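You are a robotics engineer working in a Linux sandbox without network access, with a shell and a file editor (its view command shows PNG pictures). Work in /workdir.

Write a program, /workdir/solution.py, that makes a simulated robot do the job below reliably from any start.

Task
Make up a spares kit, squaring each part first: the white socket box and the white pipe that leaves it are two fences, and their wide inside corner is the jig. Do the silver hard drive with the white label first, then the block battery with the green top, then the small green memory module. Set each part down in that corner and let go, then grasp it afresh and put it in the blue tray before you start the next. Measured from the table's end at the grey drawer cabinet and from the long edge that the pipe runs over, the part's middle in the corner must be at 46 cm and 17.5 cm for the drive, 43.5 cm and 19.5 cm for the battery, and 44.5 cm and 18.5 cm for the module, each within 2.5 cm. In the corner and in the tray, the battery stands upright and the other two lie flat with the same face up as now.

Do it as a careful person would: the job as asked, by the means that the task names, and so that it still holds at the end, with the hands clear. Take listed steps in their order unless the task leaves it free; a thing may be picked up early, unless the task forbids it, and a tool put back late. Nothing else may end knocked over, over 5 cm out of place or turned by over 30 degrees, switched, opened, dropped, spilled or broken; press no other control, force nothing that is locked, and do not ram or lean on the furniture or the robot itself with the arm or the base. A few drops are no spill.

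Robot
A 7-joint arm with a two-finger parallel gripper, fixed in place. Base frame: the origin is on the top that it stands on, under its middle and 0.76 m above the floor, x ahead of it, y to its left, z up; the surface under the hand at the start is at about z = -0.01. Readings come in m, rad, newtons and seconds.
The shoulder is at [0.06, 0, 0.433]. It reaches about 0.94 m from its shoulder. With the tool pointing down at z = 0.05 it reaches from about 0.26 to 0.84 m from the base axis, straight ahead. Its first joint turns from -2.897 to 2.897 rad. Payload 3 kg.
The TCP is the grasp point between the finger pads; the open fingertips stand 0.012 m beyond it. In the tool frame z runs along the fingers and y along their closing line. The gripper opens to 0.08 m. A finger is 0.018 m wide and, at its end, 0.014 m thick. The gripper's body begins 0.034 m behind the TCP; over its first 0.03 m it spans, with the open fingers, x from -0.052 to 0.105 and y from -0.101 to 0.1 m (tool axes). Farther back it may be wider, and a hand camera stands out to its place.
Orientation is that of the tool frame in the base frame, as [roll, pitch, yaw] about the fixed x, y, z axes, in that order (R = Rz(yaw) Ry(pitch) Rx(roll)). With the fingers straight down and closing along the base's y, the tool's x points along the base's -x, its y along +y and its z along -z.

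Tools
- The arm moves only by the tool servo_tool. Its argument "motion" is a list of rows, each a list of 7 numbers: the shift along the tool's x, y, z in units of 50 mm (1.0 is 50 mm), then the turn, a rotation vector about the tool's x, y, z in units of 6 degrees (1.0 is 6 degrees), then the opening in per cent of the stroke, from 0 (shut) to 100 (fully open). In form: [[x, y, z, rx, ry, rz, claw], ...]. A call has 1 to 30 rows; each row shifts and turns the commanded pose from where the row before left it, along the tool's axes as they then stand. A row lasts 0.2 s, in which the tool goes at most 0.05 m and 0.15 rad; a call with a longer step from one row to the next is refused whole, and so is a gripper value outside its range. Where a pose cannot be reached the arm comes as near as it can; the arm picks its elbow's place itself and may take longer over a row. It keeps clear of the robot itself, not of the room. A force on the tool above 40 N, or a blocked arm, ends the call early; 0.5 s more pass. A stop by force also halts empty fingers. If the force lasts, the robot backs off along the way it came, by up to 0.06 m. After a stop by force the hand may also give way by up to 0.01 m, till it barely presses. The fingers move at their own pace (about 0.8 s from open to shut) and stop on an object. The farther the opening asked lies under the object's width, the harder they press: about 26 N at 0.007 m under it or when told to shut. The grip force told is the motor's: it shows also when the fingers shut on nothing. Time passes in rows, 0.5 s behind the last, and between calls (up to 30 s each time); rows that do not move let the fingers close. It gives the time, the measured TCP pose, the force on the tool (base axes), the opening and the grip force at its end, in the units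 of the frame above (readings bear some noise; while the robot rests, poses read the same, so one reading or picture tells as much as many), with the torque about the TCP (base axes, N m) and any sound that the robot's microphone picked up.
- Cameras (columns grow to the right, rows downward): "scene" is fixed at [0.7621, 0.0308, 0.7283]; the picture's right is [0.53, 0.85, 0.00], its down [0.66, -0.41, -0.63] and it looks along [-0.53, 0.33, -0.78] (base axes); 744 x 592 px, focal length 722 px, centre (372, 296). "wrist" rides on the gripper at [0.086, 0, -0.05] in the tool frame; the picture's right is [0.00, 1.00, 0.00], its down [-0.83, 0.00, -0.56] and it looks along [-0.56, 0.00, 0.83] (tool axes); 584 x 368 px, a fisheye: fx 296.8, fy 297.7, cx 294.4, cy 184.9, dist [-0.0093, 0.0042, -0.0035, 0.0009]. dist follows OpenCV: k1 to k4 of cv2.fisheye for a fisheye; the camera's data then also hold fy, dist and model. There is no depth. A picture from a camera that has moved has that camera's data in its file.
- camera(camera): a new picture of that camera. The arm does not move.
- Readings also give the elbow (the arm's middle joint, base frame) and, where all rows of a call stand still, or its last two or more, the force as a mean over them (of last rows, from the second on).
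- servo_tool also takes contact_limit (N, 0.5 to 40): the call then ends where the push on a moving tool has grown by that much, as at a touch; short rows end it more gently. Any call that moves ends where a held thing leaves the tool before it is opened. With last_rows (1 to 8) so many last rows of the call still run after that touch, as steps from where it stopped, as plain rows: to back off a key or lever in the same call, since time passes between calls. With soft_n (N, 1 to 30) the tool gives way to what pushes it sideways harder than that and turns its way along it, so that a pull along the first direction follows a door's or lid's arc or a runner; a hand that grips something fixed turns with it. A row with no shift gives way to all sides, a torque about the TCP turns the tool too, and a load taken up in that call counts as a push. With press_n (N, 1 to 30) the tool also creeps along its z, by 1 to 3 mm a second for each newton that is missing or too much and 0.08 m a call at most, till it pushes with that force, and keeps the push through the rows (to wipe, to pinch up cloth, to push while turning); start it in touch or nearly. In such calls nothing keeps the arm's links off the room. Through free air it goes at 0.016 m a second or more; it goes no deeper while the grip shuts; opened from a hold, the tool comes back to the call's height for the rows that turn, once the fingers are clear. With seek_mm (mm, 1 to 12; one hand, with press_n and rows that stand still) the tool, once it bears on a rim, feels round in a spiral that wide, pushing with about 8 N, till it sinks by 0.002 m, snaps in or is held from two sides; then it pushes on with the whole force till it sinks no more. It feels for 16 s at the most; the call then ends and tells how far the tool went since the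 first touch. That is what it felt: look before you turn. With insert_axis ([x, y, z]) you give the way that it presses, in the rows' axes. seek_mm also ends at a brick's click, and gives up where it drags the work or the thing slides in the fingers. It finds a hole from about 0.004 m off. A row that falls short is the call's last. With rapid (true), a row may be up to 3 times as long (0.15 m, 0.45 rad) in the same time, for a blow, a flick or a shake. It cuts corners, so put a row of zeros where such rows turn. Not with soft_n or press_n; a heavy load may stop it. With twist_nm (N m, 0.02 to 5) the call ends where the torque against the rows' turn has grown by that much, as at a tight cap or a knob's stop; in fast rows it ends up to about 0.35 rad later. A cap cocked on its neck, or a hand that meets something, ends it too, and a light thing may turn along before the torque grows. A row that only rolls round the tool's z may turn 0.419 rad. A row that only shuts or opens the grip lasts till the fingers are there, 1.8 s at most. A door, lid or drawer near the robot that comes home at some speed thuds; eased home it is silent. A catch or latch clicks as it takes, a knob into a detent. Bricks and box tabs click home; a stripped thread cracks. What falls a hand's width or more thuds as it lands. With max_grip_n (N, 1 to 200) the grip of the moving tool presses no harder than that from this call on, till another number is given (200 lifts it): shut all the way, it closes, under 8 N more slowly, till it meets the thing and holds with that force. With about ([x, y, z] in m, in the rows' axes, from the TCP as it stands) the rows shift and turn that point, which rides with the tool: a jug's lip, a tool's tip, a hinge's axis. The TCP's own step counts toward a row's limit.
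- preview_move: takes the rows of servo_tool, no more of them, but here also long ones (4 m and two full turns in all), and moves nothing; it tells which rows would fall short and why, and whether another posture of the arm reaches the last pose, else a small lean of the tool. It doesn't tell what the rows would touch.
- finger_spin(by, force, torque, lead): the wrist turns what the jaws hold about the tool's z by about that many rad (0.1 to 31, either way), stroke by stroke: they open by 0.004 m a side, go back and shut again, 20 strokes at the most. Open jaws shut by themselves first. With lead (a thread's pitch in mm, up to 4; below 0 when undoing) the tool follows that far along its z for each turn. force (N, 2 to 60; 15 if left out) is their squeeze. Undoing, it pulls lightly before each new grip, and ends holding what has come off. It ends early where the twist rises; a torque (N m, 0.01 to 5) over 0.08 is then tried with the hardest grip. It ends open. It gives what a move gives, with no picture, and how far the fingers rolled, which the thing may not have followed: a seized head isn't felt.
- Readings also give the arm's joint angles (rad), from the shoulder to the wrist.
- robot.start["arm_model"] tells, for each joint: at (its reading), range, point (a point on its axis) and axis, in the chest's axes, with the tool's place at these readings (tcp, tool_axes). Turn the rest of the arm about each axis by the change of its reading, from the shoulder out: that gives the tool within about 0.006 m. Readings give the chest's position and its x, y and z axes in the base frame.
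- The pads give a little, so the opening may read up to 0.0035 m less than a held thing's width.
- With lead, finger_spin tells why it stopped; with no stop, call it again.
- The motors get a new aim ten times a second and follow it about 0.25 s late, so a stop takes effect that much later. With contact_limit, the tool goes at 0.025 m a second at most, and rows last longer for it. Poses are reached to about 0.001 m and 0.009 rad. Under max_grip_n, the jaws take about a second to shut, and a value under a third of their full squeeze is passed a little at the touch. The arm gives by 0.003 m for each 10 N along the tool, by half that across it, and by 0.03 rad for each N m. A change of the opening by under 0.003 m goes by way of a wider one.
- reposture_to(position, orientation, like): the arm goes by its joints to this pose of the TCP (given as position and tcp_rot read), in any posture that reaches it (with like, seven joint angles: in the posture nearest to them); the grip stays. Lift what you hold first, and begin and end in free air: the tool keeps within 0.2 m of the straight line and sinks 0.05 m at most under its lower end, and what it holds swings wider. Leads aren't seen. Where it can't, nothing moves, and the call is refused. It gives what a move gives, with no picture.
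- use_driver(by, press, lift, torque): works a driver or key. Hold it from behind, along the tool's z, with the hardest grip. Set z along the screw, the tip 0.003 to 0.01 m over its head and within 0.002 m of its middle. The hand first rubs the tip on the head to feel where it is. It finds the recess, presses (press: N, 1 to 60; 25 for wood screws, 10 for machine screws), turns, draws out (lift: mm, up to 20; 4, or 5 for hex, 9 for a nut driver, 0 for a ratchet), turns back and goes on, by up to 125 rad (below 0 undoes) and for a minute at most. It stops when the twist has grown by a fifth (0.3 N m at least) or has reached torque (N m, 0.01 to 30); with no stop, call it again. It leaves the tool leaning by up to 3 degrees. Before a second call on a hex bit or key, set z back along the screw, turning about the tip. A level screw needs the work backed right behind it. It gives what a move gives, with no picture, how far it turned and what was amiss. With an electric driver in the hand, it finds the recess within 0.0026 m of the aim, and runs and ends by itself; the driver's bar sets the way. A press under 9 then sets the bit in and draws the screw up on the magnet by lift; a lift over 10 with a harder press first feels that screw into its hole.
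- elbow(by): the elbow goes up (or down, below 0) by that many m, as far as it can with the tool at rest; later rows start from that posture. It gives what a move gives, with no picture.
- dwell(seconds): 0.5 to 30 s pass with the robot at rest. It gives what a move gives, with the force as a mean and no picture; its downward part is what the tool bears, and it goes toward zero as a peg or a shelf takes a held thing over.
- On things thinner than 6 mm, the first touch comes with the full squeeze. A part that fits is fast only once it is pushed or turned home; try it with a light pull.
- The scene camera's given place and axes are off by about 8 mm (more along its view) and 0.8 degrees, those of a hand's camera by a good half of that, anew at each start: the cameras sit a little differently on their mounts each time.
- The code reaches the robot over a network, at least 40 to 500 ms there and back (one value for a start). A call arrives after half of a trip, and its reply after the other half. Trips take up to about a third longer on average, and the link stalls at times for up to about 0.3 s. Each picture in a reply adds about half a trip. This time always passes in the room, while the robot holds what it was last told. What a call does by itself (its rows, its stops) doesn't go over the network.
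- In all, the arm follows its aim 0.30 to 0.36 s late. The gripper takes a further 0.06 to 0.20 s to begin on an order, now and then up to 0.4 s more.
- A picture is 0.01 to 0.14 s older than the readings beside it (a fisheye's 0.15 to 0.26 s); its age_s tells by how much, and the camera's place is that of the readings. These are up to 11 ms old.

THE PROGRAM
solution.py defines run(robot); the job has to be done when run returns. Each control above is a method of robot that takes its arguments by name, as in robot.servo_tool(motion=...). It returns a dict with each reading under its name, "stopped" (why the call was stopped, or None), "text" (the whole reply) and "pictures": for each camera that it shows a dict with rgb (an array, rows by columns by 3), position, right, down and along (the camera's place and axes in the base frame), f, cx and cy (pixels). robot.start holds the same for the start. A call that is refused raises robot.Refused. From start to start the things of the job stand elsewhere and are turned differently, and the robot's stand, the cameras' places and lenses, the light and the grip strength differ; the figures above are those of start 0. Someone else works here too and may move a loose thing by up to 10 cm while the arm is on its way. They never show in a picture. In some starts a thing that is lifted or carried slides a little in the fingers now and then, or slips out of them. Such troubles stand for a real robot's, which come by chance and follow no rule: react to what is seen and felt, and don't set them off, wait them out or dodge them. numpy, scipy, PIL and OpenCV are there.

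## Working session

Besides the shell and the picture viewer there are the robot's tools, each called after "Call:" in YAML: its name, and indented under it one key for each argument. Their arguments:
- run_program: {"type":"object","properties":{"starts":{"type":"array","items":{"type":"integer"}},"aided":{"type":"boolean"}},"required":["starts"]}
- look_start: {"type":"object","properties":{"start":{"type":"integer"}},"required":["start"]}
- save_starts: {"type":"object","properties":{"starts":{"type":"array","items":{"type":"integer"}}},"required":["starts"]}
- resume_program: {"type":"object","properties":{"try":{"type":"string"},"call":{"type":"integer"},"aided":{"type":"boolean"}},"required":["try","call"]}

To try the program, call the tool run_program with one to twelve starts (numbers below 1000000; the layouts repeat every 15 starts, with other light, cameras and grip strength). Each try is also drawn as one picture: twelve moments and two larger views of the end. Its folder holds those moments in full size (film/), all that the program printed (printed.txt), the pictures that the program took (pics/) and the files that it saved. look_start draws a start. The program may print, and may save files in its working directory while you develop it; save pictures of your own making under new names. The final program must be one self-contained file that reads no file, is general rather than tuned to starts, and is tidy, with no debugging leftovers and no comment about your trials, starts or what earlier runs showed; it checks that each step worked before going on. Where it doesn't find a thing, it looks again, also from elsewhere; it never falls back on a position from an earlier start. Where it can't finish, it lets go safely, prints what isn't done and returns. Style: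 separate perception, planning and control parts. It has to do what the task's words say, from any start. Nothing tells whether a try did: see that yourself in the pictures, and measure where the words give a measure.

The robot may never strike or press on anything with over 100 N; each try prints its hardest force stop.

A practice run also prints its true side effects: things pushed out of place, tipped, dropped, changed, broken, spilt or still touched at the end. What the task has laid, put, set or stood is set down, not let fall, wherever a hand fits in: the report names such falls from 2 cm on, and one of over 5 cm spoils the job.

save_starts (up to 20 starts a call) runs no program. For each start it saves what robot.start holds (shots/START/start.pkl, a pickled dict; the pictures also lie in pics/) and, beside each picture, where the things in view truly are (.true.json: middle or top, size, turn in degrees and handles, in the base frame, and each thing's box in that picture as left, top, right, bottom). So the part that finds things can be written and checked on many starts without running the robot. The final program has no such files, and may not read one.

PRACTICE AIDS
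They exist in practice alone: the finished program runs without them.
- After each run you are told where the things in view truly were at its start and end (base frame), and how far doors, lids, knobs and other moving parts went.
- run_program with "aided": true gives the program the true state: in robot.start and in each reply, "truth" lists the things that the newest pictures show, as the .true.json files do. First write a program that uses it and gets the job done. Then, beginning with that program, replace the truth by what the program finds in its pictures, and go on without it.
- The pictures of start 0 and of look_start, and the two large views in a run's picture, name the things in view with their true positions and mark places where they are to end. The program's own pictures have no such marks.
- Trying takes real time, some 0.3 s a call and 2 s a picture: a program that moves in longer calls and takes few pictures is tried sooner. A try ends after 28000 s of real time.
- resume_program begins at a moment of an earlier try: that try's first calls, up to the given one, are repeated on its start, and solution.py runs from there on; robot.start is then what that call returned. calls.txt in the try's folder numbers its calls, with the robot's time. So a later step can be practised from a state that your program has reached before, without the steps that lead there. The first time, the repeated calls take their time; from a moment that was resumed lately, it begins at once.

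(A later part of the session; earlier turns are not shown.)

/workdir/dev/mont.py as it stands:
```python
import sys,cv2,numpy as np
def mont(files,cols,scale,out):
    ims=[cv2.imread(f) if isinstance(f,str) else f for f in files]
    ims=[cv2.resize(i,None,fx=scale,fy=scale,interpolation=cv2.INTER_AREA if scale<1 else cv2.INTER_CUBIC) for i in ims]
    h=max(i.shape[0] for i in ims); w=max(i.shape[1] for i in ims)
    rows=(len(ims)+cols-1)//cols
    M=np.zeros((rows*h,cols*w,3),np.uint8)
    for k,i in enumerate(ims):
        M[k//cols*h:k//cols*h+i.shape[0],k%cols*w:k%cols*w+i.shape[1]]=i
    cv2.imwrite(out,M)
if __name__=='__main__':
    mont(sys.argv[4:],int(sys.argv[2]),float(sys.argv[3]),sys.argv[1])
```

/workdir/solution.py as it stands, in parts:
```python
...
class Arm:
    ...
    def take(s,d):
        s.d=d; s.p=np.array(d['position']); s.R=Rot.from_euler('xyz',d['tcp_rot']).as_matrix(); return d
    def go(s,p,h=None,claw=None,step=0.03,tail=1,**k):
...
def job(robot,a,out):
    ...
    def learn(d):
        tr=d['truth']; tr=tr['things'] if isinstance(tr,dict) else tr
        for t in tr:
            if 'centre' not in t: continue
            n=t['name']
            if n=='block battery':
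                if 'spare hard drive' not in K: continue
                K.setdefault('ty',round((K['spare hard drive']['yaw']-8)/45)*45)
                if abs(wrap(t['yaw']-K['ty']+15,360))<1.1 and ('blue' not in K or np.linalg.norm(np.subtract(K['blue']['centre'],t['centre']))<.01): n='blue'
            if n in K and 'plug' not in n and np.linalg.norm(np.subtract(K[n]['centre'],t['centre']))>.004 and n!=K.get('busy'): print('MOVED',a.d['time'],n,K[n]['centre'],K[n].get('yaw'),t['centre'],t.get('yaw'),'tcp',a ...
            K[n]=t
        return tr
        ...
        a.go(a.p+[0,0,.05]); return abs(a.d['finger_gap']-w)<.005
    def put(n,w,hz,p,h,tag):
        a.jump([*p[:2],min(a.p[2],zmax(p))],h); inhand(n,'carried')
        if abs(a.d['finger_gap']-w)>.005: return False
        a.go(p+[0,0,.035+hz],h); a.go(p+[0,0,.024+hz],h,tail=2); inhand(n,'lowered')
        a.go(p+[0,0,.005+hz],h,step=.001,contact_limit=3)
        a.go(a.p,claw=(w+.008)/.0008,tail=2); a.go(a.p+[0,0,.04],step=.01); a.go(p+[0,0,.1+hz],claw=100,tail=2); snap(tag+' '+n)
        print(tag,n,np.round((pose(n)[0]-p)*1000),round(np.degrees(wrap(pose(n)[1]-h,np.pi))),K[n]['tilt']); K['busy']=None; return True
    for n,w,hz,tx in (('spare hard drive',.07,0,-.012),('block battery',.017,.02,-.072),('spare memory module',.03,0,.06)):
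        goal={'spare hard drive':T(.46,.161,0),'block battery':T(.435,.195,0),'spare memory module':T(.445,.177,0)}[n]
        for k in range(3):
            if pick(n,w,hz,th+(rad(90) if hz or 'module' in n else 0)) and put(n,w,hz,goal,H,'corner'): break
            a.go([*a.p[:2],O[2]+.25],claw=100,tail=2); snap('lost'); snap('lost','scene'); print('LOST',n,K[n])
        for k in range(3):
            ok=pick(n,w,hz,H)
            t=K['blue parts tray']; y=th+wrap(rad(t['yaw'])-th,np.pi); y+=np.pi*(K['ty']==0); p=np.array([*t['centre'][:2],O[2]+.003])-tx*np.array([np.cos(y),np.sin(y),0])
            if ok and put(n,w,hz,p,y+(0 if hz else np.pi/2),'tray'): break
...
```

View /workdir/dev/m1.png

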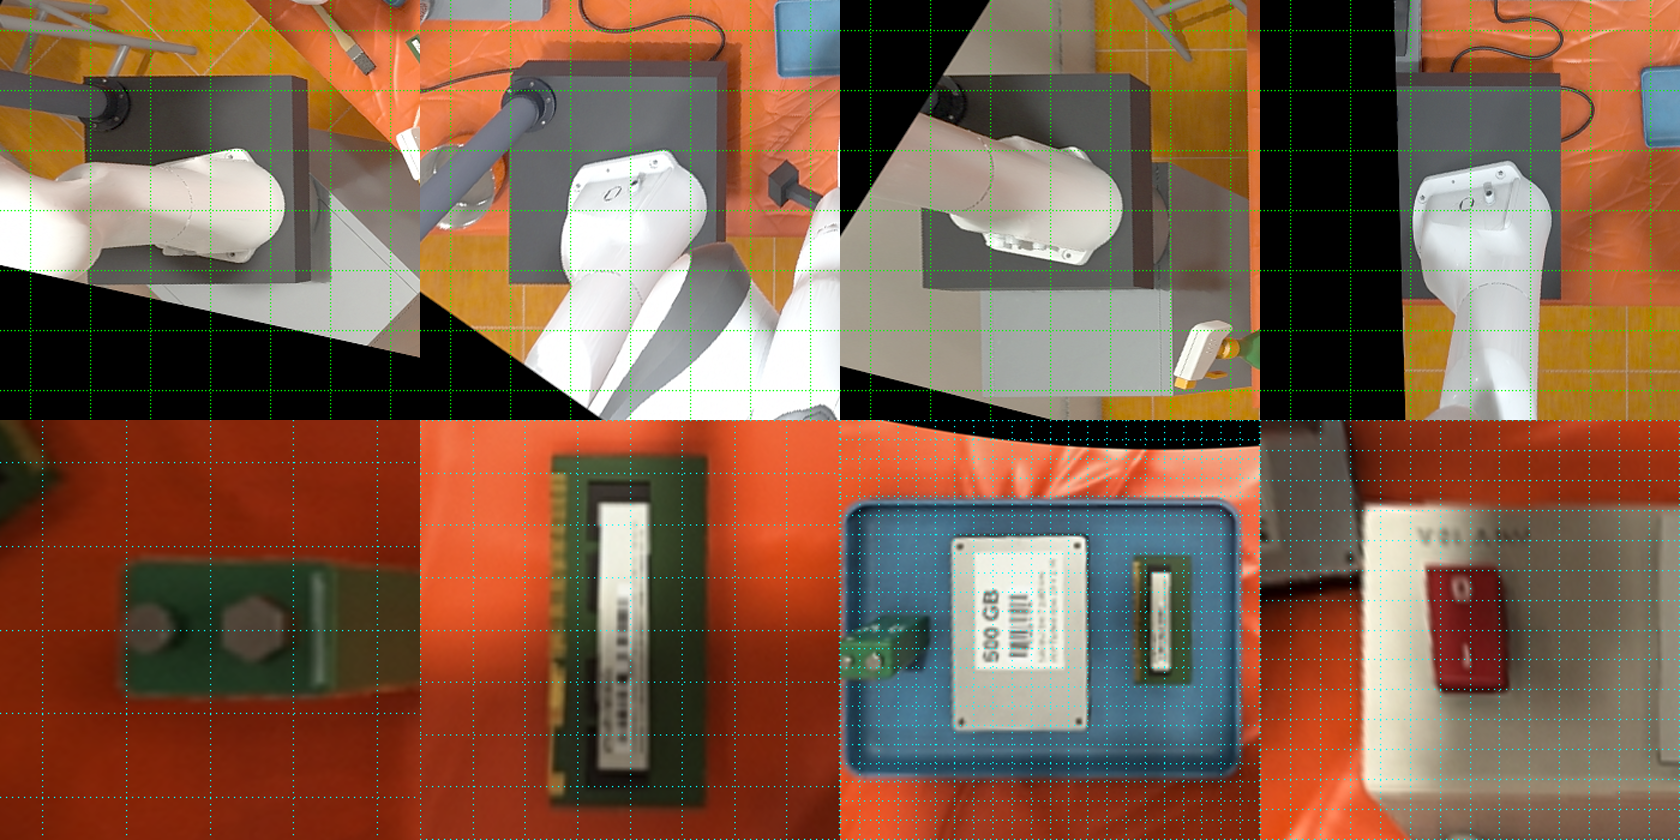

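```bash
cd /workdir
mkdir -p src; cat > src/a_models.py <<'E'
"""Make up a spares kit: square three parts in the jig, then lay them in the tray.

Sections: geometry, the things of the job, perception, planning, control, the job.
Lengths are in metres, angles in radians, poses are 4 x 4 matrices in the base frame.
"""
import itertools
from dataclasses import dataclass, replace

import cv2
import numpy as np
from scipy.ndimage import map_coordinates
from scipy.optimize import least_squares
from scipy.spatial.transform import Rotation


class Setback(Exception):
    """A step did not go as planned; the message tells what was seen or felt."""


# ======================================================================================
# Geometry
# ======================================================================================

DEG = np.pi / 180
UP = np.array([0.0, 0.0, 1.0])


def frame(position=(0, 0, 0), yaw=0.0, pitch=0.0, roll=0.0):
    """Pose, or array of poses, from positions and angles."""
    position = np.asarray(position, float)
    angles = np.stack(np.broadcast_arrays(roll, pitch, yaw, position[..., 0])[:3], -1)
    pose = np.zeros(angles.shape[:-1] + (4, 4))
    turn = Rotation.from_euler("xyz", angles.reshape(-1, 3)).as_matrix()
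    pose[..., :3, :3] = turn.reshape(angles.shape[:-1] + (3, 3))
    pose[..., :3, 3] = position
    pose[..., 3, 3] = 1
    return pose


def apply(pose, points):
    """Points (N x 3) carried by a pose or by each of an array of poses."""
    return points @ np.swapaxes(pose[..., :3, :3], -1, -2) + pose[..., None, :3, 3]


def place_of(pose):
    return pose[..., :3, 3]


def yaw_of(pose):
    """Heading, taken from the y axis so that it holds at any pitch."""
    return np.arctan2(-pose[..., 0, 1], pose[..., 1, 1])


def tilt_of(pose):
    return np.arccos(np.clip(pose[..., 2, 2], -1, 1))


def shifted(pose, by):
    return frame(by) @ pose


def levelled(pose):
    return frame(place_of(pose), yaw_of(pose))


def relative(base, pose):
    return np.linalg.inv(base) @ pose


def distance(a, b):
    return np.linalg.norm(place_of(a) - place_of(b), axis=-1)


def wrap(angle, period=2 * np.pi):
    return (angle + period / 2) % period - period / 2


def ramp(value, zero, one):
    return np.clip((value - zero) / (one - zero), 0, 1)


def block(x0, x1, y0, y1, z0, z1, rounding=0.0):
    """Vertices of a box whose upright edges are rounded."""
    arc = np.linspace(0, np.pi / 2, 4 if rounding else 1)
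    insets = rounding * (1 - np.c_[np.cos(arc), np.sin(arc)])
    return np.array([(x, y, z) for dx, dy in insets for x in (x0 + dx, x1 - dx)
                     for y in (y0 + dy, y1 - dy) for z in (z0, z1)])


def sheet(x0, x1, y0, y1, z, step):
    """Points that cover a level rectangle, its border included."""
    xs = np.linspace(x0, x1, int(np.ceil(abs(x1 - x0) / step)) + 1)
    ys = np.linspace(y0, y1, int(np.ceil(abs(y1 - y0) / step)) + 1)
    return np.stack(np.meshgrid(xs, ys, z), -1).reshape(-1, 3)


def panel(length, width, z, hole=(0, 0)):
    """Points on a centred rectangle, without those of a centred hole."""
    points = sheet(-length / 2, length / 2, -width / 2, width / 2, z, width / 24)
    return points[(np.abs(points[:, :2]) >= np.divide(hole, 2)).any(1)]


def surround(length, width, z, gap):
    """Points on a band that runs round a centred rectangle at a small distance."""
    return panel(length + 5 * gap, width + 5 * gap, z, (length + 2 * gap, width + 2 * gap))


# ======================================================================================
# The things of the job
# ======================================================================================

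@dataclass(eq=False)
class Form:
    """A thing as it rests on one face: origin under its middle, x along its length."""
    size: tuple
    colour: str
    patches: list       # (colour class, level points) that show from above
    solids: list        # convex pieces, as vertices


@dataclass(eq=False)
class Part:
    name: str
    form: Form          # as it has to rest
    fallen: tuple       # other forms that it may take after a slip
    middle: tuple       # its middle in the jig, from the table's end and long edge
    slot: tuple         # its preferred middle in the tray, x away from the robot


@dataclass(eq=False)
class Sighting:
    form: Form
    pose: np.ndarray
    quality: float = 0.0

    def solids(self):
        return [apply(self.pose, solid) for solid in self.form.solids]


def box_form(size, colour, rounding, face=None, marks=None):
    """Form of a plain box whose top shows its colour on `face` and pale `marks`."""
    length, width, height = size
    patches = [(colour, panel(0.9 * length, 0.85 * width, height) if face is None else face),
               ("not " + colour, surround(length, width, height, 0.0015 + width / 20))]
    if marks is not None:
        patches.append(("pale", marks))
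    solid = block(-length / 2, length / 2, -width / 2, width / 2, 0, height, rounding)
    return Form(size, colour, patches, [solid])


def standing_battery(colour):
    return box_form((0.026, 0.017, 0.045), colour, 0.002,
                    panel(0.023, 0.014, 0.045, (0.03, 0.009)), BATTERY_STUDS)


def jig_form():
    """Socket box and pipe. Origin in their wide inside corner, x along the box."""
    box = block(-0.033, 0.267, 0, 0.1, 0, 0.0395, 0.005)
    pipe = np.array([(0.008 * np.cos(a) - 0.008, y, 0.009 + 0.008 * np.sin(a))
                     for a in np.arange(24) * 15 * DEG for y in (-0.2, 0)])
    beside_box = surround(0.3, 0.1, 0.02, 0.012) + (0.117, 0.05, 0)
    on_pipe = sheet(-0.012, -0.004, -0.18, -0.03, 0.012, 0.004)
    beside_pipe = np.r_[on_pipe - (0.028, 0, 0), on_pipe + (0.028, 0, 0)]
    patches = [("pale", sheet(-0.028, 0.262, 0.005, 0.095, 0.04, 0.004)), ("pale", on_pipe),
               ("cloth", beside_box), ("not pale", beside_pipe)]
    return Form((0.3, 0.1, 0.04), "pale", patches, [box, pipe])


BATTERY_STUDS = panel(0.016, 0.003, 0.048, (0.01, 0.01))
BATTERY = standing_battery("green")
OTHER_BATTERY = standing_battery("blue")
LYING_BATTERIES = (box_form((0.045, 0.017, 0.026), "green", 0.002),
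                   box_form((0.045, 0.026, 0.017), "green", 0.002))
DRIVE = box_form((0.1, 0.07, 0.007), "pale", 0.002)
MODULE = box_form((0.0676, 0.03, 0.002), "green", 0,
                  panel(0.065, 0.024, 0.002, (0.059, 0.016)), panel(0.046, 0.005, 0.003))
PARTS = (Part("hard drive", DRIVE, (), (0.46, 0.175), (-0.034, 0.0)),
         Part("battery", BATTERY, LYING_BATTERIES, (0.435, 0.195), (0.056, 0.043)),
         Part("memory module", MODULE, (), (0.445, 0.185), (0.05, -0.023)))
MIDDLE_TOLERANCE = 0.025

JIG = jig_form()
JIG_ON_TABLE = np.array([0.398, 0.215])     # the corner, from the table's end and long edge
TABLE_SIZE = np.array([1.84, 0.9])
JIG_FITTINGS = [block(-0.006, 0.02, 0.032, 0.068, 0, 0.052),        # switch
                block(0.075, 0.26, 0.008, 0.092, 0, 0.043),         # socket plates
                block(0.195, 0.24, 0.028, 0.125, 0, 0.072)]         # plug

TRAY = box_form((0.2, 0.14, 0.018), "blue", 0.012)
TRAY_FLOOR = 0.003
TRAY_ROOM = np.array([0.091, 0.061])        # half size of the floor that parts may use
TRAY_WALLS = [wall for s in (-1, 1) for wall in (
    block(0.096 * s, 0.1 * s, -0.07, 0.07, 0, 0.018),
    block(-0.1, 0.1, 0.066 * s, 0.07 * s, 0, 0.018))]

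# The hand's frame: origin at the TCP, z up the hand, y along the closing line, camera at -x.
HAND_TO_TOOL = frame(pitch=np.pi)
STROKE = 0.08
FINGERTIP = 0.0122
STAND = block(-0.21, 0.145, -0.13, 0.23, 0, 0.1)


def finger_solids(gap):
    """Tip and shank of both fingers in the hand's frame."""
    inner = gap / 2
    return [solid for s in (-1, 1) for solid in (
        block(-0.009, 0.009, s * inner, s * (inner + 0.014), -FINGERTIP, 0.009),
        block(-0.011, 0.011, s * inner, s * (inner + 0.026), 0.009, 0.04))]


E
cat > src/b_perception.py <<'E'
# ======================================================================================
# Perception
# ======================================================================================

EDGE_CONTRAST = 9       # least colour step, in grey levels over two pixels, at an outline
EDGE_INSET = 0.35       # pixels by which blur draws an outline in
CLEAR_SIGHT = 0.5       # share of its outline that a thing must show to count as seen
TALLEST = 0.25          # height given to a thing whose top shows against no background


def colour_layers(rgb):
    """Soft colour classes (0 to 1), and per class a signal that drops at its outline."""
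    r, g, b = cv2.split(cv2.GaussianBlur(np.asarray(rgb, np.float32), (0, 0), 0.7))
    most, least = np.maximum(np.maximum(r, g), b), np.minimum(np.minimum(r, g), b)
    level = most + 12
    green = (ramp((g - r) / level, -0.04, 0.03) * ramp((g - b) / level, 0.04, 0.11)
             * ramp(r, 225, 195))
    blue = ramp((b - r) / level, 0.12, 0.25) * ramp((b - g) / level, -0.02, 0.06)
    pale = ramp((r - g) / level, 0.25, 0.12) * (1 - green) * (1 - blue) * ramp(most, 30, 55)
    sheen = 0.54 + 0.44 * ramp(r, 150, 240)
    cloth = (g < sheen * r) & (b < g + 4) & (g - b < 62) & (r - b > 28)
    return {"green": green, "blue": blue, "pale": pale, "cloth": cloth.astype(np.float32),
            "green edge": g - np.maximum(r, b), "blue edge": b - r, "pale edge": least - most}


class View:
    """A picture with its camera. `mount` corrects the camera's given pose."""

    def __init__(self, picture, mount=np.eye(4), in_the_way=()):
        axes = np.column_stack([picture["right"], picture["down"], picture["along"]])
        self.given = frame(picture["position"])
        self.given[:3, :3] = Rotation.from_matrix(axes).as_matrix()
        self.pose = self.given @ mount
        self.focal = np.array([picture["f"], picture.get("fy", picture["f"])])
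        self.centre = np.array([picture["cx"], picture["cy"]])
        self.fisheye = picture["dist"] if picture.get("model") == "fisheye" else None
        self.layers = colour_layers(picture["rgb"])
        self.hidden = self.cover(in_the_way, 24)
        if self.fisheye is not None:
            rows, columns = np.indices(self.hidden.shape)
            radius = np.hypot(columns - self.centre[0], rows - self.centre[1])
            self.hidden |= (radius > self.focal[0]) | (rows > 0.9 * len(rows))

    def project(self, points):
        local = (points - place_of(self.pose)) @ self.pose[:3, :3]
        if self.fisheye is None:
            scale = 1 / np.maximum(local[..., 2], 1e-6)
        else:
            off_axis = np.hypot(local[..., 0], local[..., 1]) + 1e-12
            angle = np.arctan2(off_axis, local[..., 2])
            scale = angle * np.polyval([*self.fisheye[::-1], 1], angle ** 2) / off_axis
        return local[..., :2] * scale[..., None] * self.focal + self.centre

    def cover(self, solids, margin):
        """Mask of the pixels on the solids or within `margin` pixels of them."""
        mask = np.zeros(self.layers["pale"].shape, np.uint8)
        for solid in solids:
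            rim = np.linspace(*solid[self.silhouette(solid)], 10, axis=1).reshape(-1, 3)
            polygon = [np.round(self.project(rim)).astype(np.int32)]
            cv2.fillPoly(mask, polygon, 1)
            cv2.polylines(mask, polygon, True, 1, 2 * margin)
        return mask > 0

    def silhouette(self, solid):
        """Vertex numbers (from, to) of the edges that bound a convex solid below the camera."""
        rays = solid - place_of(self.pose)
        flat = rays[:, :2] / np.maximum(-rays[:, 2:], 1e-3)
        ring = cv2.convexHull(flat.astype(np.float32), returnPoints=False)[:, 0]
        return np.array([ring, np.roll(ring, -1)])

    def read(self, layer, pixels):
        """Values of a layer at these pixels; NaN where the picture shows nothing of use."""
        where = np.moveaxis(pixels[..., ::-1], -1, 0)
        hidden = map_coordinates(self.hidden, where, order=0, cval=1)
        return np.where(hidden, np.nan, map_coordinates(layer, where, order=1))


def consensus(views, colour, points):
    """How far the views agree that these points are of a colour class (or "not" of it)."""
    name = colour.removeprefix("not ")
    votes = np.array([view.read(view.layers[name], view.project(points)) for view in views])
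    if name != colour:
        votes = 1 - votes
    return (np.nansum(votes, 0) + 0.05) / (np.isfinite(votes).sum(0) + 0.15)


def likeness(views, sighting):
    """How well the colours on and round a sighting suit its form, from 0 to 1."""
    return np.prod([consensus(views, colour, apply(sighting.pose, points)).mean()
                    for colour, points in sighting.form.patches])


def search(views, form, centre, radius, count=3):
    """The likeliest rough sightings of a form that rests level, at the height of `centre`."""
    cell = np.clip(form.size[1] / 12, 0.002, 0.006)
    ticks = np.arange(-radius, radius, cell)
    ground = np.stack(np.meshgrid(ticks, ticks, 0, indexing="ij"), -1)[:, :, 0] + centre
    extent = max(np.linalg.norm(points[:, :2], axis=1).max() for _, points in form.patches)
    half = int(extent / cell) + 1
    bins = (np.arange(-half, half + 2) - 0.5) * cell
    yaws = np.arange(0, 360, 3) * DEG if form is JIG else np.arange(0, 180, 10) * DEG
    scores = np.ones((len(yaws), len(ticks), len(ticks)), np.float32)
    for colour, points in form.patches:
        layer = consensus(views, colour, ground + points[0, 2] * UP).astype(np.float32)
        for score, turned in zip(scores, apply(frame(yaw=yaws), points)):
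            kernel = np.histogram2d(turned[:, 0], turned[:, 1], bins)[0] / len(points)
            score *= cv2.filter2D(layer, -1, kernel)
    best, found = scores.max(0), []
    least = max(0.04, 0.35 * best.max())
    while len(found) < count and best.max() > least:
        i, j = np.unravel_index(best.argmax(), best.shape)
        found.append(Sighting(form, frame(ground[i, j], yaws[scores[:, i, j].argmax()])))
        best[np.linalg.norm(ground - ground[i, j], axis=-1) < 0.7 * form.size[1]] = 0
    return found


class Outline:
    """Points on a sighting's outline in one view, each paired with the nearby colour edge."""

    def __init__(self, view, sighting, reach):
        points, along, inward = self._sample(view, sighting)
        pixels = view.project(points)
        normals = (view.project(points + 1e-3 * along) - pixels)[:, ::-1] * (1, -1)
        normals /= np.linalg.norm(normals, axis=1, keepdims=True)
        outward = pixels - view.project(points + 1e-3 * inward)
        normals *= np.sign((outward * normals).sum(1, keepdims=True))

        steps = np.arange(-reach - 1.5, reach + 1.6, 0.5)
        profile = view.read(view.layers[sighting.form.colour + " edge"],
                            pixels[:, None] + normals[:, None] * steps[:, None])
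        visible = np.isfinite(profile).all(1)
        drop = np.nan_to_num(profile[:, :-4] - profile[:, 4:])
        peak = drop[:, 1:-1].argmax(1) + 1
        before, at, after = (drop[np.arange(len(peak)), peak + k] for k in (-1, 0, 1))
        offset = steps[peak + 2] + 0.25 * (before - after) / np.minimum(
            before - 2 * at + after, -1e-6)
        matched = visible & (at > EDGE_CONTRAST) & (at >= np.maximum(before, after))

        self.view, self.visible = view, visible.sum()
        self.points = apply(np.linalg.inv(sighting.pose), points[matched])
        self.normals = normals[matched]
        self.edges = (pixels + normals * (offset[:, None] + EDGE_INSET))[matched]

    @staticmethod
    def _sample(view, sighting):
        """Points every few pixels, with the directions along the outline and into it."""
        samples = []
        for solid in sighting.solids():
            starts, ends = solid[view.silhouette(solid)]
            lengths = np.linalg.norm(view.project(starts) - view.project(ends), axis=1)
            for start, end, count in zip(starts, ends, np.minimum(lengths // 2.5, 100)):
                points = start + np.outer(np.arange(count) + 0.5, end - start) / max(count, 1)
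                samples.append(np.broadcast_arrays(points, end - start, solid.mean(0) - points))
        return np.concatenate(samples, axis=1)

    def misfit(self, pose):
        """Pixels by which the outline at this pose misses each edge."""
        pixels = self.view.project(apply(pose, self.points))
        return ((pixels - self.edges) * self.normals).sum(1)


def solve(misfit, count, reach):
    """The small step in `count` unknowns that best removes a misfit, outliers aside."""
    return least_squares(lambda step: np.r_[misfit(step), 20 * step], np.zeros(count),
                         loss="cauchy", f_scale=reach / 4, x_scale=0.01, max_nfev=12).x


def nudged(pose, x, y, yaw, z=0.0, pitch=0.0, roll=0.0):
    """A pose shifted along, and turned on the spot about, the base's axes."""
    place = place_of(pose)
    return frame(place + (x, y, z), yaw, pitch, roll) @ shifted(pose, -place)


def fit(views, sighting, free=False, reaches=(7, 3.5, 2)):
    """Lay a sighting's outline on the pictures; it keeps its height and tilt unless `free`."""
    turn = 2 / sighting.form.size[0]
    scale = np.array([1, 1, turn, 1, turn, turn][:6 if free else 3])
    for reach in reaches:
        pose = sighting.pose
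        outlines = [Outline(view, sighting, reach) for view in views]

        def misfit(step):
            moved = nudged(pose, *(step * scale))
            return np.concatenate([outline.misfit(moved) for outline in outlines])

        step = solve(misfit, len(scale), reach)
        visible = max(sum(outline.visible for outline in outlines), 25)
        sighting = Sighting(sighting.form, nudged(pose, *(step * scale)),
                            (np.abs(misfit(step)) < reach / 2).sum() / visible)
    return sighting


def find(views, forms, centres, radius, free=False, taken=()):
    """The best sighting of any of the forms, or None. Nothing is sought on `taken` things."""
    best, best_merit = None, 0.1
    for form, centre in itertools.product(forms, centres):
        guesses = [guess for guess in search(views, form, centre, radius, 8)
                   if not any(lies_over(guess.pose, thing) for thing in taken)]
        for guess in guesses[:3]:
            seen = fit(views, guess, free, (12, 8, 5, 3, 2) if free else (7, 3.5, 2))
            merit = seen.quality ** 2 * likeness(views, seen) ** (1 / len(form.patches))
            if seen.quality > CLEAR_SIGHT and merit > best_merit:
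                best, best_merit = seen, merit
    return best


def lies_over(pose, thing):
    """Whether a pose's origin is within the footprint of a thing's main solid."""
    local, body = place_of(relative(thing.pose, pose))[:2], thing.form.solids[0][:, :2]
    return bool(np.all((body.min(0) < local) & (local < body.max(0))))


def calibrate(views, things, mount, table_z=None):
    """Adjust the hand camera's mount, and the things on the table, till all views agree.

    The table's height is solved for as well unless it is given. The views are updated.
    """
    if table_z is not None:
        rise = table_z - things[0].pose[2, 3]
        things = [replace(thing, pose=shifted(thing.pose, rise * UP)) for thing in things]
        mount = relative(views[0].given, shifted(views[0].given @ mount, rise * UP))

    def adjust(step):
        new_mount = mount @ frame(step[:3], *step[3:6])
        for view in views:
            view.pose = view.given @ new_mount
        lift = step[6] if table_z is None else 0.0
        return new_mount, [replace(thing, pose=nudged(thing.pose, *move, lift))
                           for thing, move in zip(things, step[7:].reshape(-1, 3))]

    def misfit(step):
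        new_mount, moved = adjust(step)
        return np.concatenate([100 * place_of(new_mount)] + [
            outline.misfit(thing.pose) for thing, own in zip(moved, outlines) for outline in own])

    unknowns = 7 + 3 * len(things)
    adjust(np.zeros(unknowns))
    for reach in (16, 10, 6, 3, 2):
        outlines = [[Outline(view, thing, reach) for view in views] for thing in things]
        mount, things = adjust(solve(misfit, unknowns, reach))
    return mount, things


def clutter_heights(views, known, ground):
    """Upper bounds on the height of unknown things over points of the table; NaN if unseen.

    A point in the air is empty if some view sees the cloth or a known thing through it.
    """
    backgrounds = [np.maximum(view.layers["cloth"], view.cover(known, 2)) for view in views]
    heights = np.zeros(len(ground))
    rising = np.arange(len(ground))
    for height in np.arange(0.002, TALLEST, 0.005):
        points = ground[rising] + height * UP
        votes = np.array([view.read(background, view.project(points))
                          for view, background in zip(views, backgrounds)])
        unseen = np.isnan(votes).all(0) & (heights[rising] == 0)
        heights[rising[unseen]] = np.nan
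        rising = rising[~unseen & ~(votes > 0.5).any(0)]
        heights[rising] = height + 0.003
    return heights


E
cat > dev/lib.py <<'E'
import glob,pickle,time,sys,numpy as np
np.set_printoptions(precision=4,suppress=True,linewidth=200)
open('dev/sol.py','w').write(''.join(open(f).read() for f in sorted(glob.glob('src/*.py'))))
from sol import *
from mont import mont
NAMES={'spare hard drive':DRIVE,'spare memory module':MODULE,'blue parts tray':TRAY}
def truths(ds):
    tr={}
    for d in ds:
        for t in d['truth']:
            if 'centre' not in t: continue
            n=t['name']
            if n=='block battery' and t['yaw'] in(-150,165,-15): n='blue'
            tr[n]=t
    return tr
def err(s,t,off=0):
    if s is None: return 'NONE'
    if t is None: return '?'
    e=(place_of(s.pose)[:2]-t['centre'][:2])*1000
    return f"{np.hypot(*e):.1f}mm/{np.degrees(wrap(yaw_of(s.pose)-np.radians(t['yaw']+off),np.pi)):.0f}d q{s.quality:.2f}"
def mkview(d,mount=np.eye(4)):
    H=frame(d['p']); H[:3,:3]=d['R']; H=H@HAND_TO_TOOL
    return View(d['pic'],mount,[apply(H,s) for s in finger_solids(d['gap'])]) if d['cam']=='wrist' else View(d['pic'])
def draw(rgb,v,sightings,k=1):
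    im=cv2.resize(np.ascontiguousarray(rgb[:,:,::-1]),None,fx=k,fy=k)
    for s in sightings:
        if s is None: continue
        for p in v.project(Outline._sample(v,s)[0]): cv2.circle(im,tuple(np.round((p+.5)*k-.5).astype(int).tolist()),0 if k<2 else 1,(0,255,255),-1)
    return im
E
cat > dev/t1.py <<'E'
from lib import *
import json
# rough jig + tray from the scene picture alone
for s in range(20):
    d=pickle.load(open(f'shots/{s}/start.pkl','rb')); v=View(d['pictures']['scene']); t=time.time()
    tr=truths([dict(truth=json.load(open(f'shots/{k}/pics/000_{c}.true.json'))['things']) for c in('scene','wrist') for k in (s,s%15)])
    out=[]
    for f in (JIG,TRAY):
        g=search([v],f,np.array([.06,0,0]),.95)
        out.append([(np.round(apply(x.pose,np.array([[.007,.05,0]])*(f is JIG))[0,:2],3).tolist(),round(np.degrees(yaw_of(x.pose))),round(float(likeness([v],x)),2),round(float(fit([v],x,reaches=(10,6,4)).quality),2)) for x in g[:2]])
    print(s,round(time.time()-t,1),tr.get('socket box switch',{}).get('centre'),*out)
E
python3 dev/t1.py
```

```text
0 2.4 [0.517, 0.41, 0.035] [([0.52, 0.398], 45, 0.3, 0.66), ([0.694, 0.18], -135, 0.12, 0.53)] [([0.292, 0.448], 50, 0.83, 0.49), ([0.352, 0.526], 60, 0.35, 0.2)]
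1 2.3 [0.517, 0.41, 0.035] [([0.508, 0.422], 45, 0.6, 0.96)] [([0.262, 0.49], 50, 0.83, 1.0), ([0.34, 0.55], 40, 0.36, 0.31)]
2 2.3 None [([0.147, 0.464], 180, 0.29, 0.82), ([0.09, 0.116], -84, 0.13, 0.28)] [([0.268, 0.178], 0, 0.83, 1.0), ([0.364, 0.202], 10, 0.37, 0.37)]
3 2.2 [0.245, 0.376, 0.045] [([0.249, 0.362], 180, 0.31, 0.86), ([-0.092, 0.389], -6, 0.19, 0.42)] [([0.4, 0.112], 0, 0.83, 0.99), ([0.502, 0.112], 0, 0.38, 0.38)]
4 2.2 None [([0.508, 0.476], 45, 0.4, 0.78)] [([0.214, 0.604], 50, 0.83, 0.98), ([0.154, 0.526], 50, 0.39, 0.37)]
5 2.1 None [([0.508, 0.476], 45, 0.27, 0.91), ([0.758, 0.712], -138, 0.16, 0.57)] [([0.256, 0.58], 50, 0.83, 1.0), ([0.334, 0.64], 40, 0.36, 0.34)]
6 2.1 [0.517, 0.41, 0.035] [([0.502, 0.428], 45, 0.28, 0.95), ([0.389, 0.474], 0, 0.11, 0.04)] [([0.196, 0.478], 50, 0.83, 1.0), ([0.136, 0.4], 50, 0.38, 0.46)]
7 2.1 [0.517, 0.41, 0.035] [([0.528, 0.406], 42, 0.22, 0.79), ([-0.28, 0.368], 87, 0.15, 0.3)] [([0.298, 0.454], 50, 0.83, 0.51), ([0.358, 0.532], 50, 0.36, 0.16)]
8 2.1 [0.655, -0.026, 0.035] [([0.665, -0.012], 0, 0.54, 0.83)] [([0.472, 0.238], 0, 0.83, 0.97), ([0.574, 0.238], 0, 0.36, 0.37)]
9 2.1 [0.517, 0.41, 0.035] [([0.496, 0.422], 45, 0.55, 0.95)] [([0.196, 0.478], 50, 0.83, 0.99), ([0.256, 0.556], 50, 0.38, 0.35)]
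10 2.1 [0.552, 0.445, 0.035] [([0.568, 0.44], 45, 0.47, 0.56), ([0.558, 0.514], 27, 0.17, 0.22)] [([0.304, 0.52], 50, 0.82, 0.63), ([0.25, 0.436], 60, 0.36, 0.15)]
11 2.1 [0.145, 0.476, 0.045] [([0.147, 0.488], 180, 0.63, 0.95)] [([0.304, 0.232], 0, 0.83, 1.0), ([0.406, 0.226], 0, 0.37, 0.36)]
12 2.0 None [([0.665, -0.066], 0, 0.34, 0.91)] [([0.532, 0.214], 0, 0.83, 1.0), ([0.628, 0.238], 20, 0.36, 0.29)]
13 2.2 [0.517, 0.41, 0.035] [([0.512, 0.409], 48, 0.25, 0.67), ([0.535, 0.011], -24, 0.13, 0.38)] [([0.268, 0.49], 50, 0.83, 0.96), ([0.208, 0.412], 50, 0.38, 0.4)]
14 2.2 [0.655, -0.076, 0.035] [([0.683, -0.078], 0, 0.26, 0.57), ([0.752, -0.039], -120, 0.11, 0.14)] [([0.562, 0.208], 0, 0.83, 0.35), ([0.658, 0.232], 10, 0.35, 0.17)]
15 2.1 [0.517, 0.41, 0.035] [([0.5, 0.403], 48, 0.52, 0.65)] [([0.268, 0.466], 50, 0.8, 0.52), ([0.328, 0.544], 50, 0.33, 0.27)]
16 2.1 [0.517, 0.41, 0.035] [([0.526, 0.41], 45, 0.37, 0.97), ([0.706, 0.186], -135, 0.15, 0.83)] [([0.286, 0.478], 50, 0.83, 0.95), ([-0.446, 0.298], 170, 0.53, 0.17)]
17 2.1 [0.145, 0.476, 0.045] [([0.141, 0.476], 180, 0.55, 0.57), ([0.042, 0.216], -87, 0.27, 0.33)] [([0.274, 0.19], 0, 0.83, 0.95), ([0.172, 0.184], 0, 0.37, 0.29)]
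18 2.1 [0.245, 0.376, 0.045] [([0.249, 0.38], 180, 0.54, 0.61), ([0.026, 0.366], 3, 0.21, 0.47)] [([0.4, 0.124], 0, 0.83, 0.99), ([0.304, 0.1], 20, 0.36, 0.36)]
19 2.1 [0.517, 0.48, 0.035] [([0.484, 0.482], 45, 0.57, 0.65)] [([0.202, 0.598], 50, 0.78, 0.5), ([0.262, 0.676], 50, 0.35, 0.14)]
```

```bash
cd /workdir; cat > dev/t2.py <<'E'
from lib import *
ims=[]
for run in ['004_start0','004_start8','005_start1','005_start2','005_start3','005_start6']:
    D=pickle.load(open(f'runs/{run}/views.pkl','rb'))['views']; tr=truths(D[:10]); tz=tr['spare hard drive']['foot_top_z'][0]; t=time.time()
    sv=mkview(D[0]); hint=[search([sv],f,np.array([.06,0,0]),.95)[0] for f in (JIG,TRAY)]
    R=[d for d in D if d['tag'] in('ring','jig')]; V=[mkview(d) for d in R]
    th=[search(V[:5],h.form,place_of(h.pose),.45)[0] for h in hint]
    m,th=calibrate(V[:5],th,np.eye(4)); z1=th[0].pose[2,3]; m1=place_of(m)*1000
    m,th=calibrate(V,th,m,tz)
    print(run,round(time.time()-t,1),'z1',round((z1-tz)*1000,1),m1.round(1),(place_of(m)*1000).round(1),(Rotation.from_matrix(m[:3,:3]).as_rotvec()*1000).round(1),'jig',((apply(th[0].pose,np.array([[.007,.05,0]]))[0,:2]-tr['socket box switch']['centre'][:2])*1000).round(1),np.degrees(yaw_of(th[0].pose)).round(2),round(fit(V,th[0]).quality,2),round(likeness(V,th[0]),2))
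    t=time.time(); c=(place_of(th[0].pose)+place_of(th[1].pose))/2; S=[]
    for f,n,off in((TRAY,'blue parts tray',0),(DRIVE,'spare hard drive',0),(BATTERY,'block battery',0),(OTHER_BATTERY,'blue',0),(MODULE,'spare memory module',90)):
        s=find(V,[f],[c],.45,taken=[th[0]]); S.append(s); print('    ',n,err(s,tr.get(n),off),s and [round(float(consensus(V,c_,apply(s.pose,p)).mean()),2) for c_,p in f.patches],'others',[(round(float(likeness(V,x)),2),round(float(x.quality),2)) for x in [fit(V,g) for g in search(V,f,c,.45)[1:]]])
    for f in LYING_BATTERIES: print('     lying',[(round(float(likeness(V,x)),2),round(float(x.quality),2)) for x in [fit(V,g) for g in search(V,f,c,.45)]])
    t1=time.time()
    g=np.stack(np.meshgrid(np.arange(-.398,.4,.004),np.arange(.685,-.215,-.004),0),-1)[:,:,0]
    H=clutter_heights(V,[x for s in S+[th[0]] if s for x in s.solids()],apply(th[0].pose,g.reshape(-1,3))).reshape(g.shape[:2]); print('  t',t1-t,time.time()-t1)
    im=cv2.applyColorMap(np.clip(np.nan_to_num(H)/.125*255,0,255).astype(np.uint8),cv2.COLORMAP_JET); im[np.isnan(H)]=128; im[H==0]=0; ims.append(cv2.resize(im,None,fx=2.5,fy=2.5,interpolation=0))
mont(ims,3,1,'dev/m1.png')
E
python3 dev/t2.py
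```

```text
004_start0 3.9 z1 -0.8 [-8.  -2.4 -3.1] [ 2.1 -2.3 -3.1] [-8.4  7.1  4.9] jig [-1.4  0.9] 45.07 0.75 0.66
     blue parts tray 1.6mm/0d q0.90 [0.98, 0.98] others [(0.43, 0.28), (0.39, 0.29)]
     spare hard drive 0.3mm/0d q0.91 [0.98, 0.81] others [(0.37, 0.19), (0.5, 0.5)]
     block battery 1.0mm/-1d q0.69 [0.68, 0.97, 0.59] others [(0.09, 0.16), (0.16, 0.25)]
     blue 0.6mm/-0d q0.80 [0.36, 0.98, 0.9] others [(0.13, 0.0), (0.04, 0.15)]
     spare memory module 0.7mm/0d q0.90 [0.34, 0.98, 0.94] others [(0.16, 0.47), (0.14, 0.49)]
     lying [(0.48, 0.18), (0.43, 0.27), (0.51, 0.24)]
     lying [(0.43, 0.27), (0.43, 0.27), (0.41, 0.25)]
  t 5.922664403915405 0.05115509033203125
004_start8 3.6 z1 -36.8 [  4.8 -25.3  23. ] [-3.3 -5.8 -6.5] [-9.6  0.1  0.2] jig [0.7 1.1] 0.16 0.69 0.71
     blue parts tray 1.7mm/0d q0.91 [0.97, 0.97] others [(0.33, 0.2), (0.39, 0.1)]
     spare hard drive 0.6mm/-0d q0.91 [0.98, 0.8] others [(0.5, 0.15), (0.49, 0.27)]
     block battery 0.9mm/-3d q0.77 [0.57, 0.95, 0.59] others [(0.04, 0.18), (0.1, 0.14)]
     blue 1.0mm/-5d q0.87 [0.39, 0.96, 0.8] others [(0.29, 0.85), (0.05, 0.24)]
     spare memory module 1.4mm/0d q0.93 [0.34, 0.97, 0.86] others [(0.09, 0.44), (0.16, 0.55)]
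     lying [(0.47, 0.2), (0.39, 0.26), (0.36, 0.25)]
     lying [(0.39, 0.23), (0.42, 0.24), (0.41, 0.26)]
  t 5.2597901821136475 0.04825448989868164
005_start1 3.4 z1 0.0 [ 6.1 -1.4 -2.2] [-3.9 -2.6 -1.4] [-5.2 10.2  5.5] jig [0.4 0.1] 45.14 0.7 0.73
     blue parts tray 0.3mm/0d q0.95 [0.98, 0.98] others [(0.41, 0.32), (0.37, 0.26)]
     spare hard drive 0.9mm/0d q0.90 [0.96, 0.96] others [(0.47, 0.38), (0.29, 0.0)]
     block battery 1.8mm/-0d q0.75 [0.66, 0.97, 0.56] others [(0.1, 0.16), (0.13, 0.13)]
     blue 1.7mm/-1d q0.85 [0.31, 0.98, 0.82] others [(0.16, 0.23), (0.09, 0.24)]
     spare memory module 1.5mm/0d q0.99 [0.32, 0.98, 0.91] others [(0.18, 0.59), (0.16, 0.55)]
     lying [(0.49, 0.23), (0.44, 0.25), (0.41, 0.25)]
     lying [(0.43, 0.27), (0.43, 0.21), (0.41, 0.26)]
  t 5.0410401821136475 0.044075965881347656
005_start2 3.2 z1 0.1 [-4.5 -2.9  0. ] [-2.2 -3.6  1. ] [-3.8  6.  -7.2] jig [ 0.1 -1.8] -179.93 0.74 0.71
     blue parts tray 1.7mm/-0d q0.97 [0.97, 0.97] others [(0.34, 0.25), (0.36, 0.08)]
     spare hard drive 0.9mm/0d q0.94 [0.97, 0.97] others [(0.51, 0.51), (0.34, 0.0)]
     block battery 0.7mm/0d q0.86 [0.64, 0.97, 0.53] others [(0.03, 0.17), (0.02, 0.19)]
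     blue 0.6mm/-0d q0.78 [0.42, 0.97, 0.78] others [(0.32, 0.76)]
     spare memory module 1.0mm/-0d q0.95 [0.32, 0.98, 0.83] others [(0.25, 0.67), (0.13, 0.6)]
     lying [(0.38, 0.24), (0.47, 0.24), (0.4, 0.28)]
     lying [(0.44, 0.26), (0.43, 0.24), (0.43, 0.24)]
  t 4.681986570358276 0.10215616226196289
005_start3 3.2 z1 253.2 [   4.2  142.3 -210.8] [-1.5 -0.3 -0.2] [ 3.1  4.6 -2.7] jig [-0.7 -1.1] -179.97 0.72 0.73
     blue parts tray 0.8mm/0d q0.92 [0.98, 0.97] others [(0.39, 0.1), (0.34, 0.22)]
     spare hard drive 0.4mm/0d q0.98 [0.98, 0.98] others [(0.46, 0.16), (0.48, 0.23)]
     block battery 0.8mm/1d q0.86 [0.68, 0.92, 0.6] others [(0.1, 0.28), (0.14, 0.31)]
     blue 0.8mm/-2d q0.82 [0.47, 0.96, 0.74] others [(0.13, 0.0), (0.33, 0.82)]
     spare memory module 0.8mm/0d q0.96 [0.43, 0.97, 0.86] others [(0.18, 0.58), (0.08, 0.16)]
     lying [(0.5, 0.24), (0.41, 0.27), (0.4, 0.26)]
     lying [(0.45, 0.29), (0.43, 0.25), (0.44, 0.25)]
  t 4.900900363922119 0.1206369400024414
005_start6 3.2 z1 -10.6 [ 7.7 -3.2 -0.3] [ 1.2  2.2 -7.7] [ -3.3 -13.7   7. ] jig [-0.3  0.5] 44.68 0.68 0.73
     blue parts tray 1.8mm/-0d q0.85 [0.97, 0.97] others [(0.43, 0.31), (0.43, 0.26)]
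     spare hard drive 0.4mm/-0d q0.95 [0.98, 0.92] others [(0.37, 0.2), (0.46, 0.14)]
     block battery ? [0.62, 0.96, 0.65] others [(0.39, 0.86), (0.12, 0.21)]
     blue 70.2mm/46d q0.90 [0.44, 0.97, 0.65] others []
     spare memory module 1.2mm/-0d q0.99 [0.3, 0.98, 0.9] others [(0.19, 0.62), (0.09, 0.0)]
     lying [(0.46, 0.23), (0.47, 0.22), (0.45, 0.24)]
     lying [(0.43, 0.26), (0.42, 0.26), (0.43, 0.24)]
  t 4.683098316192627 0.04396986961364746
```

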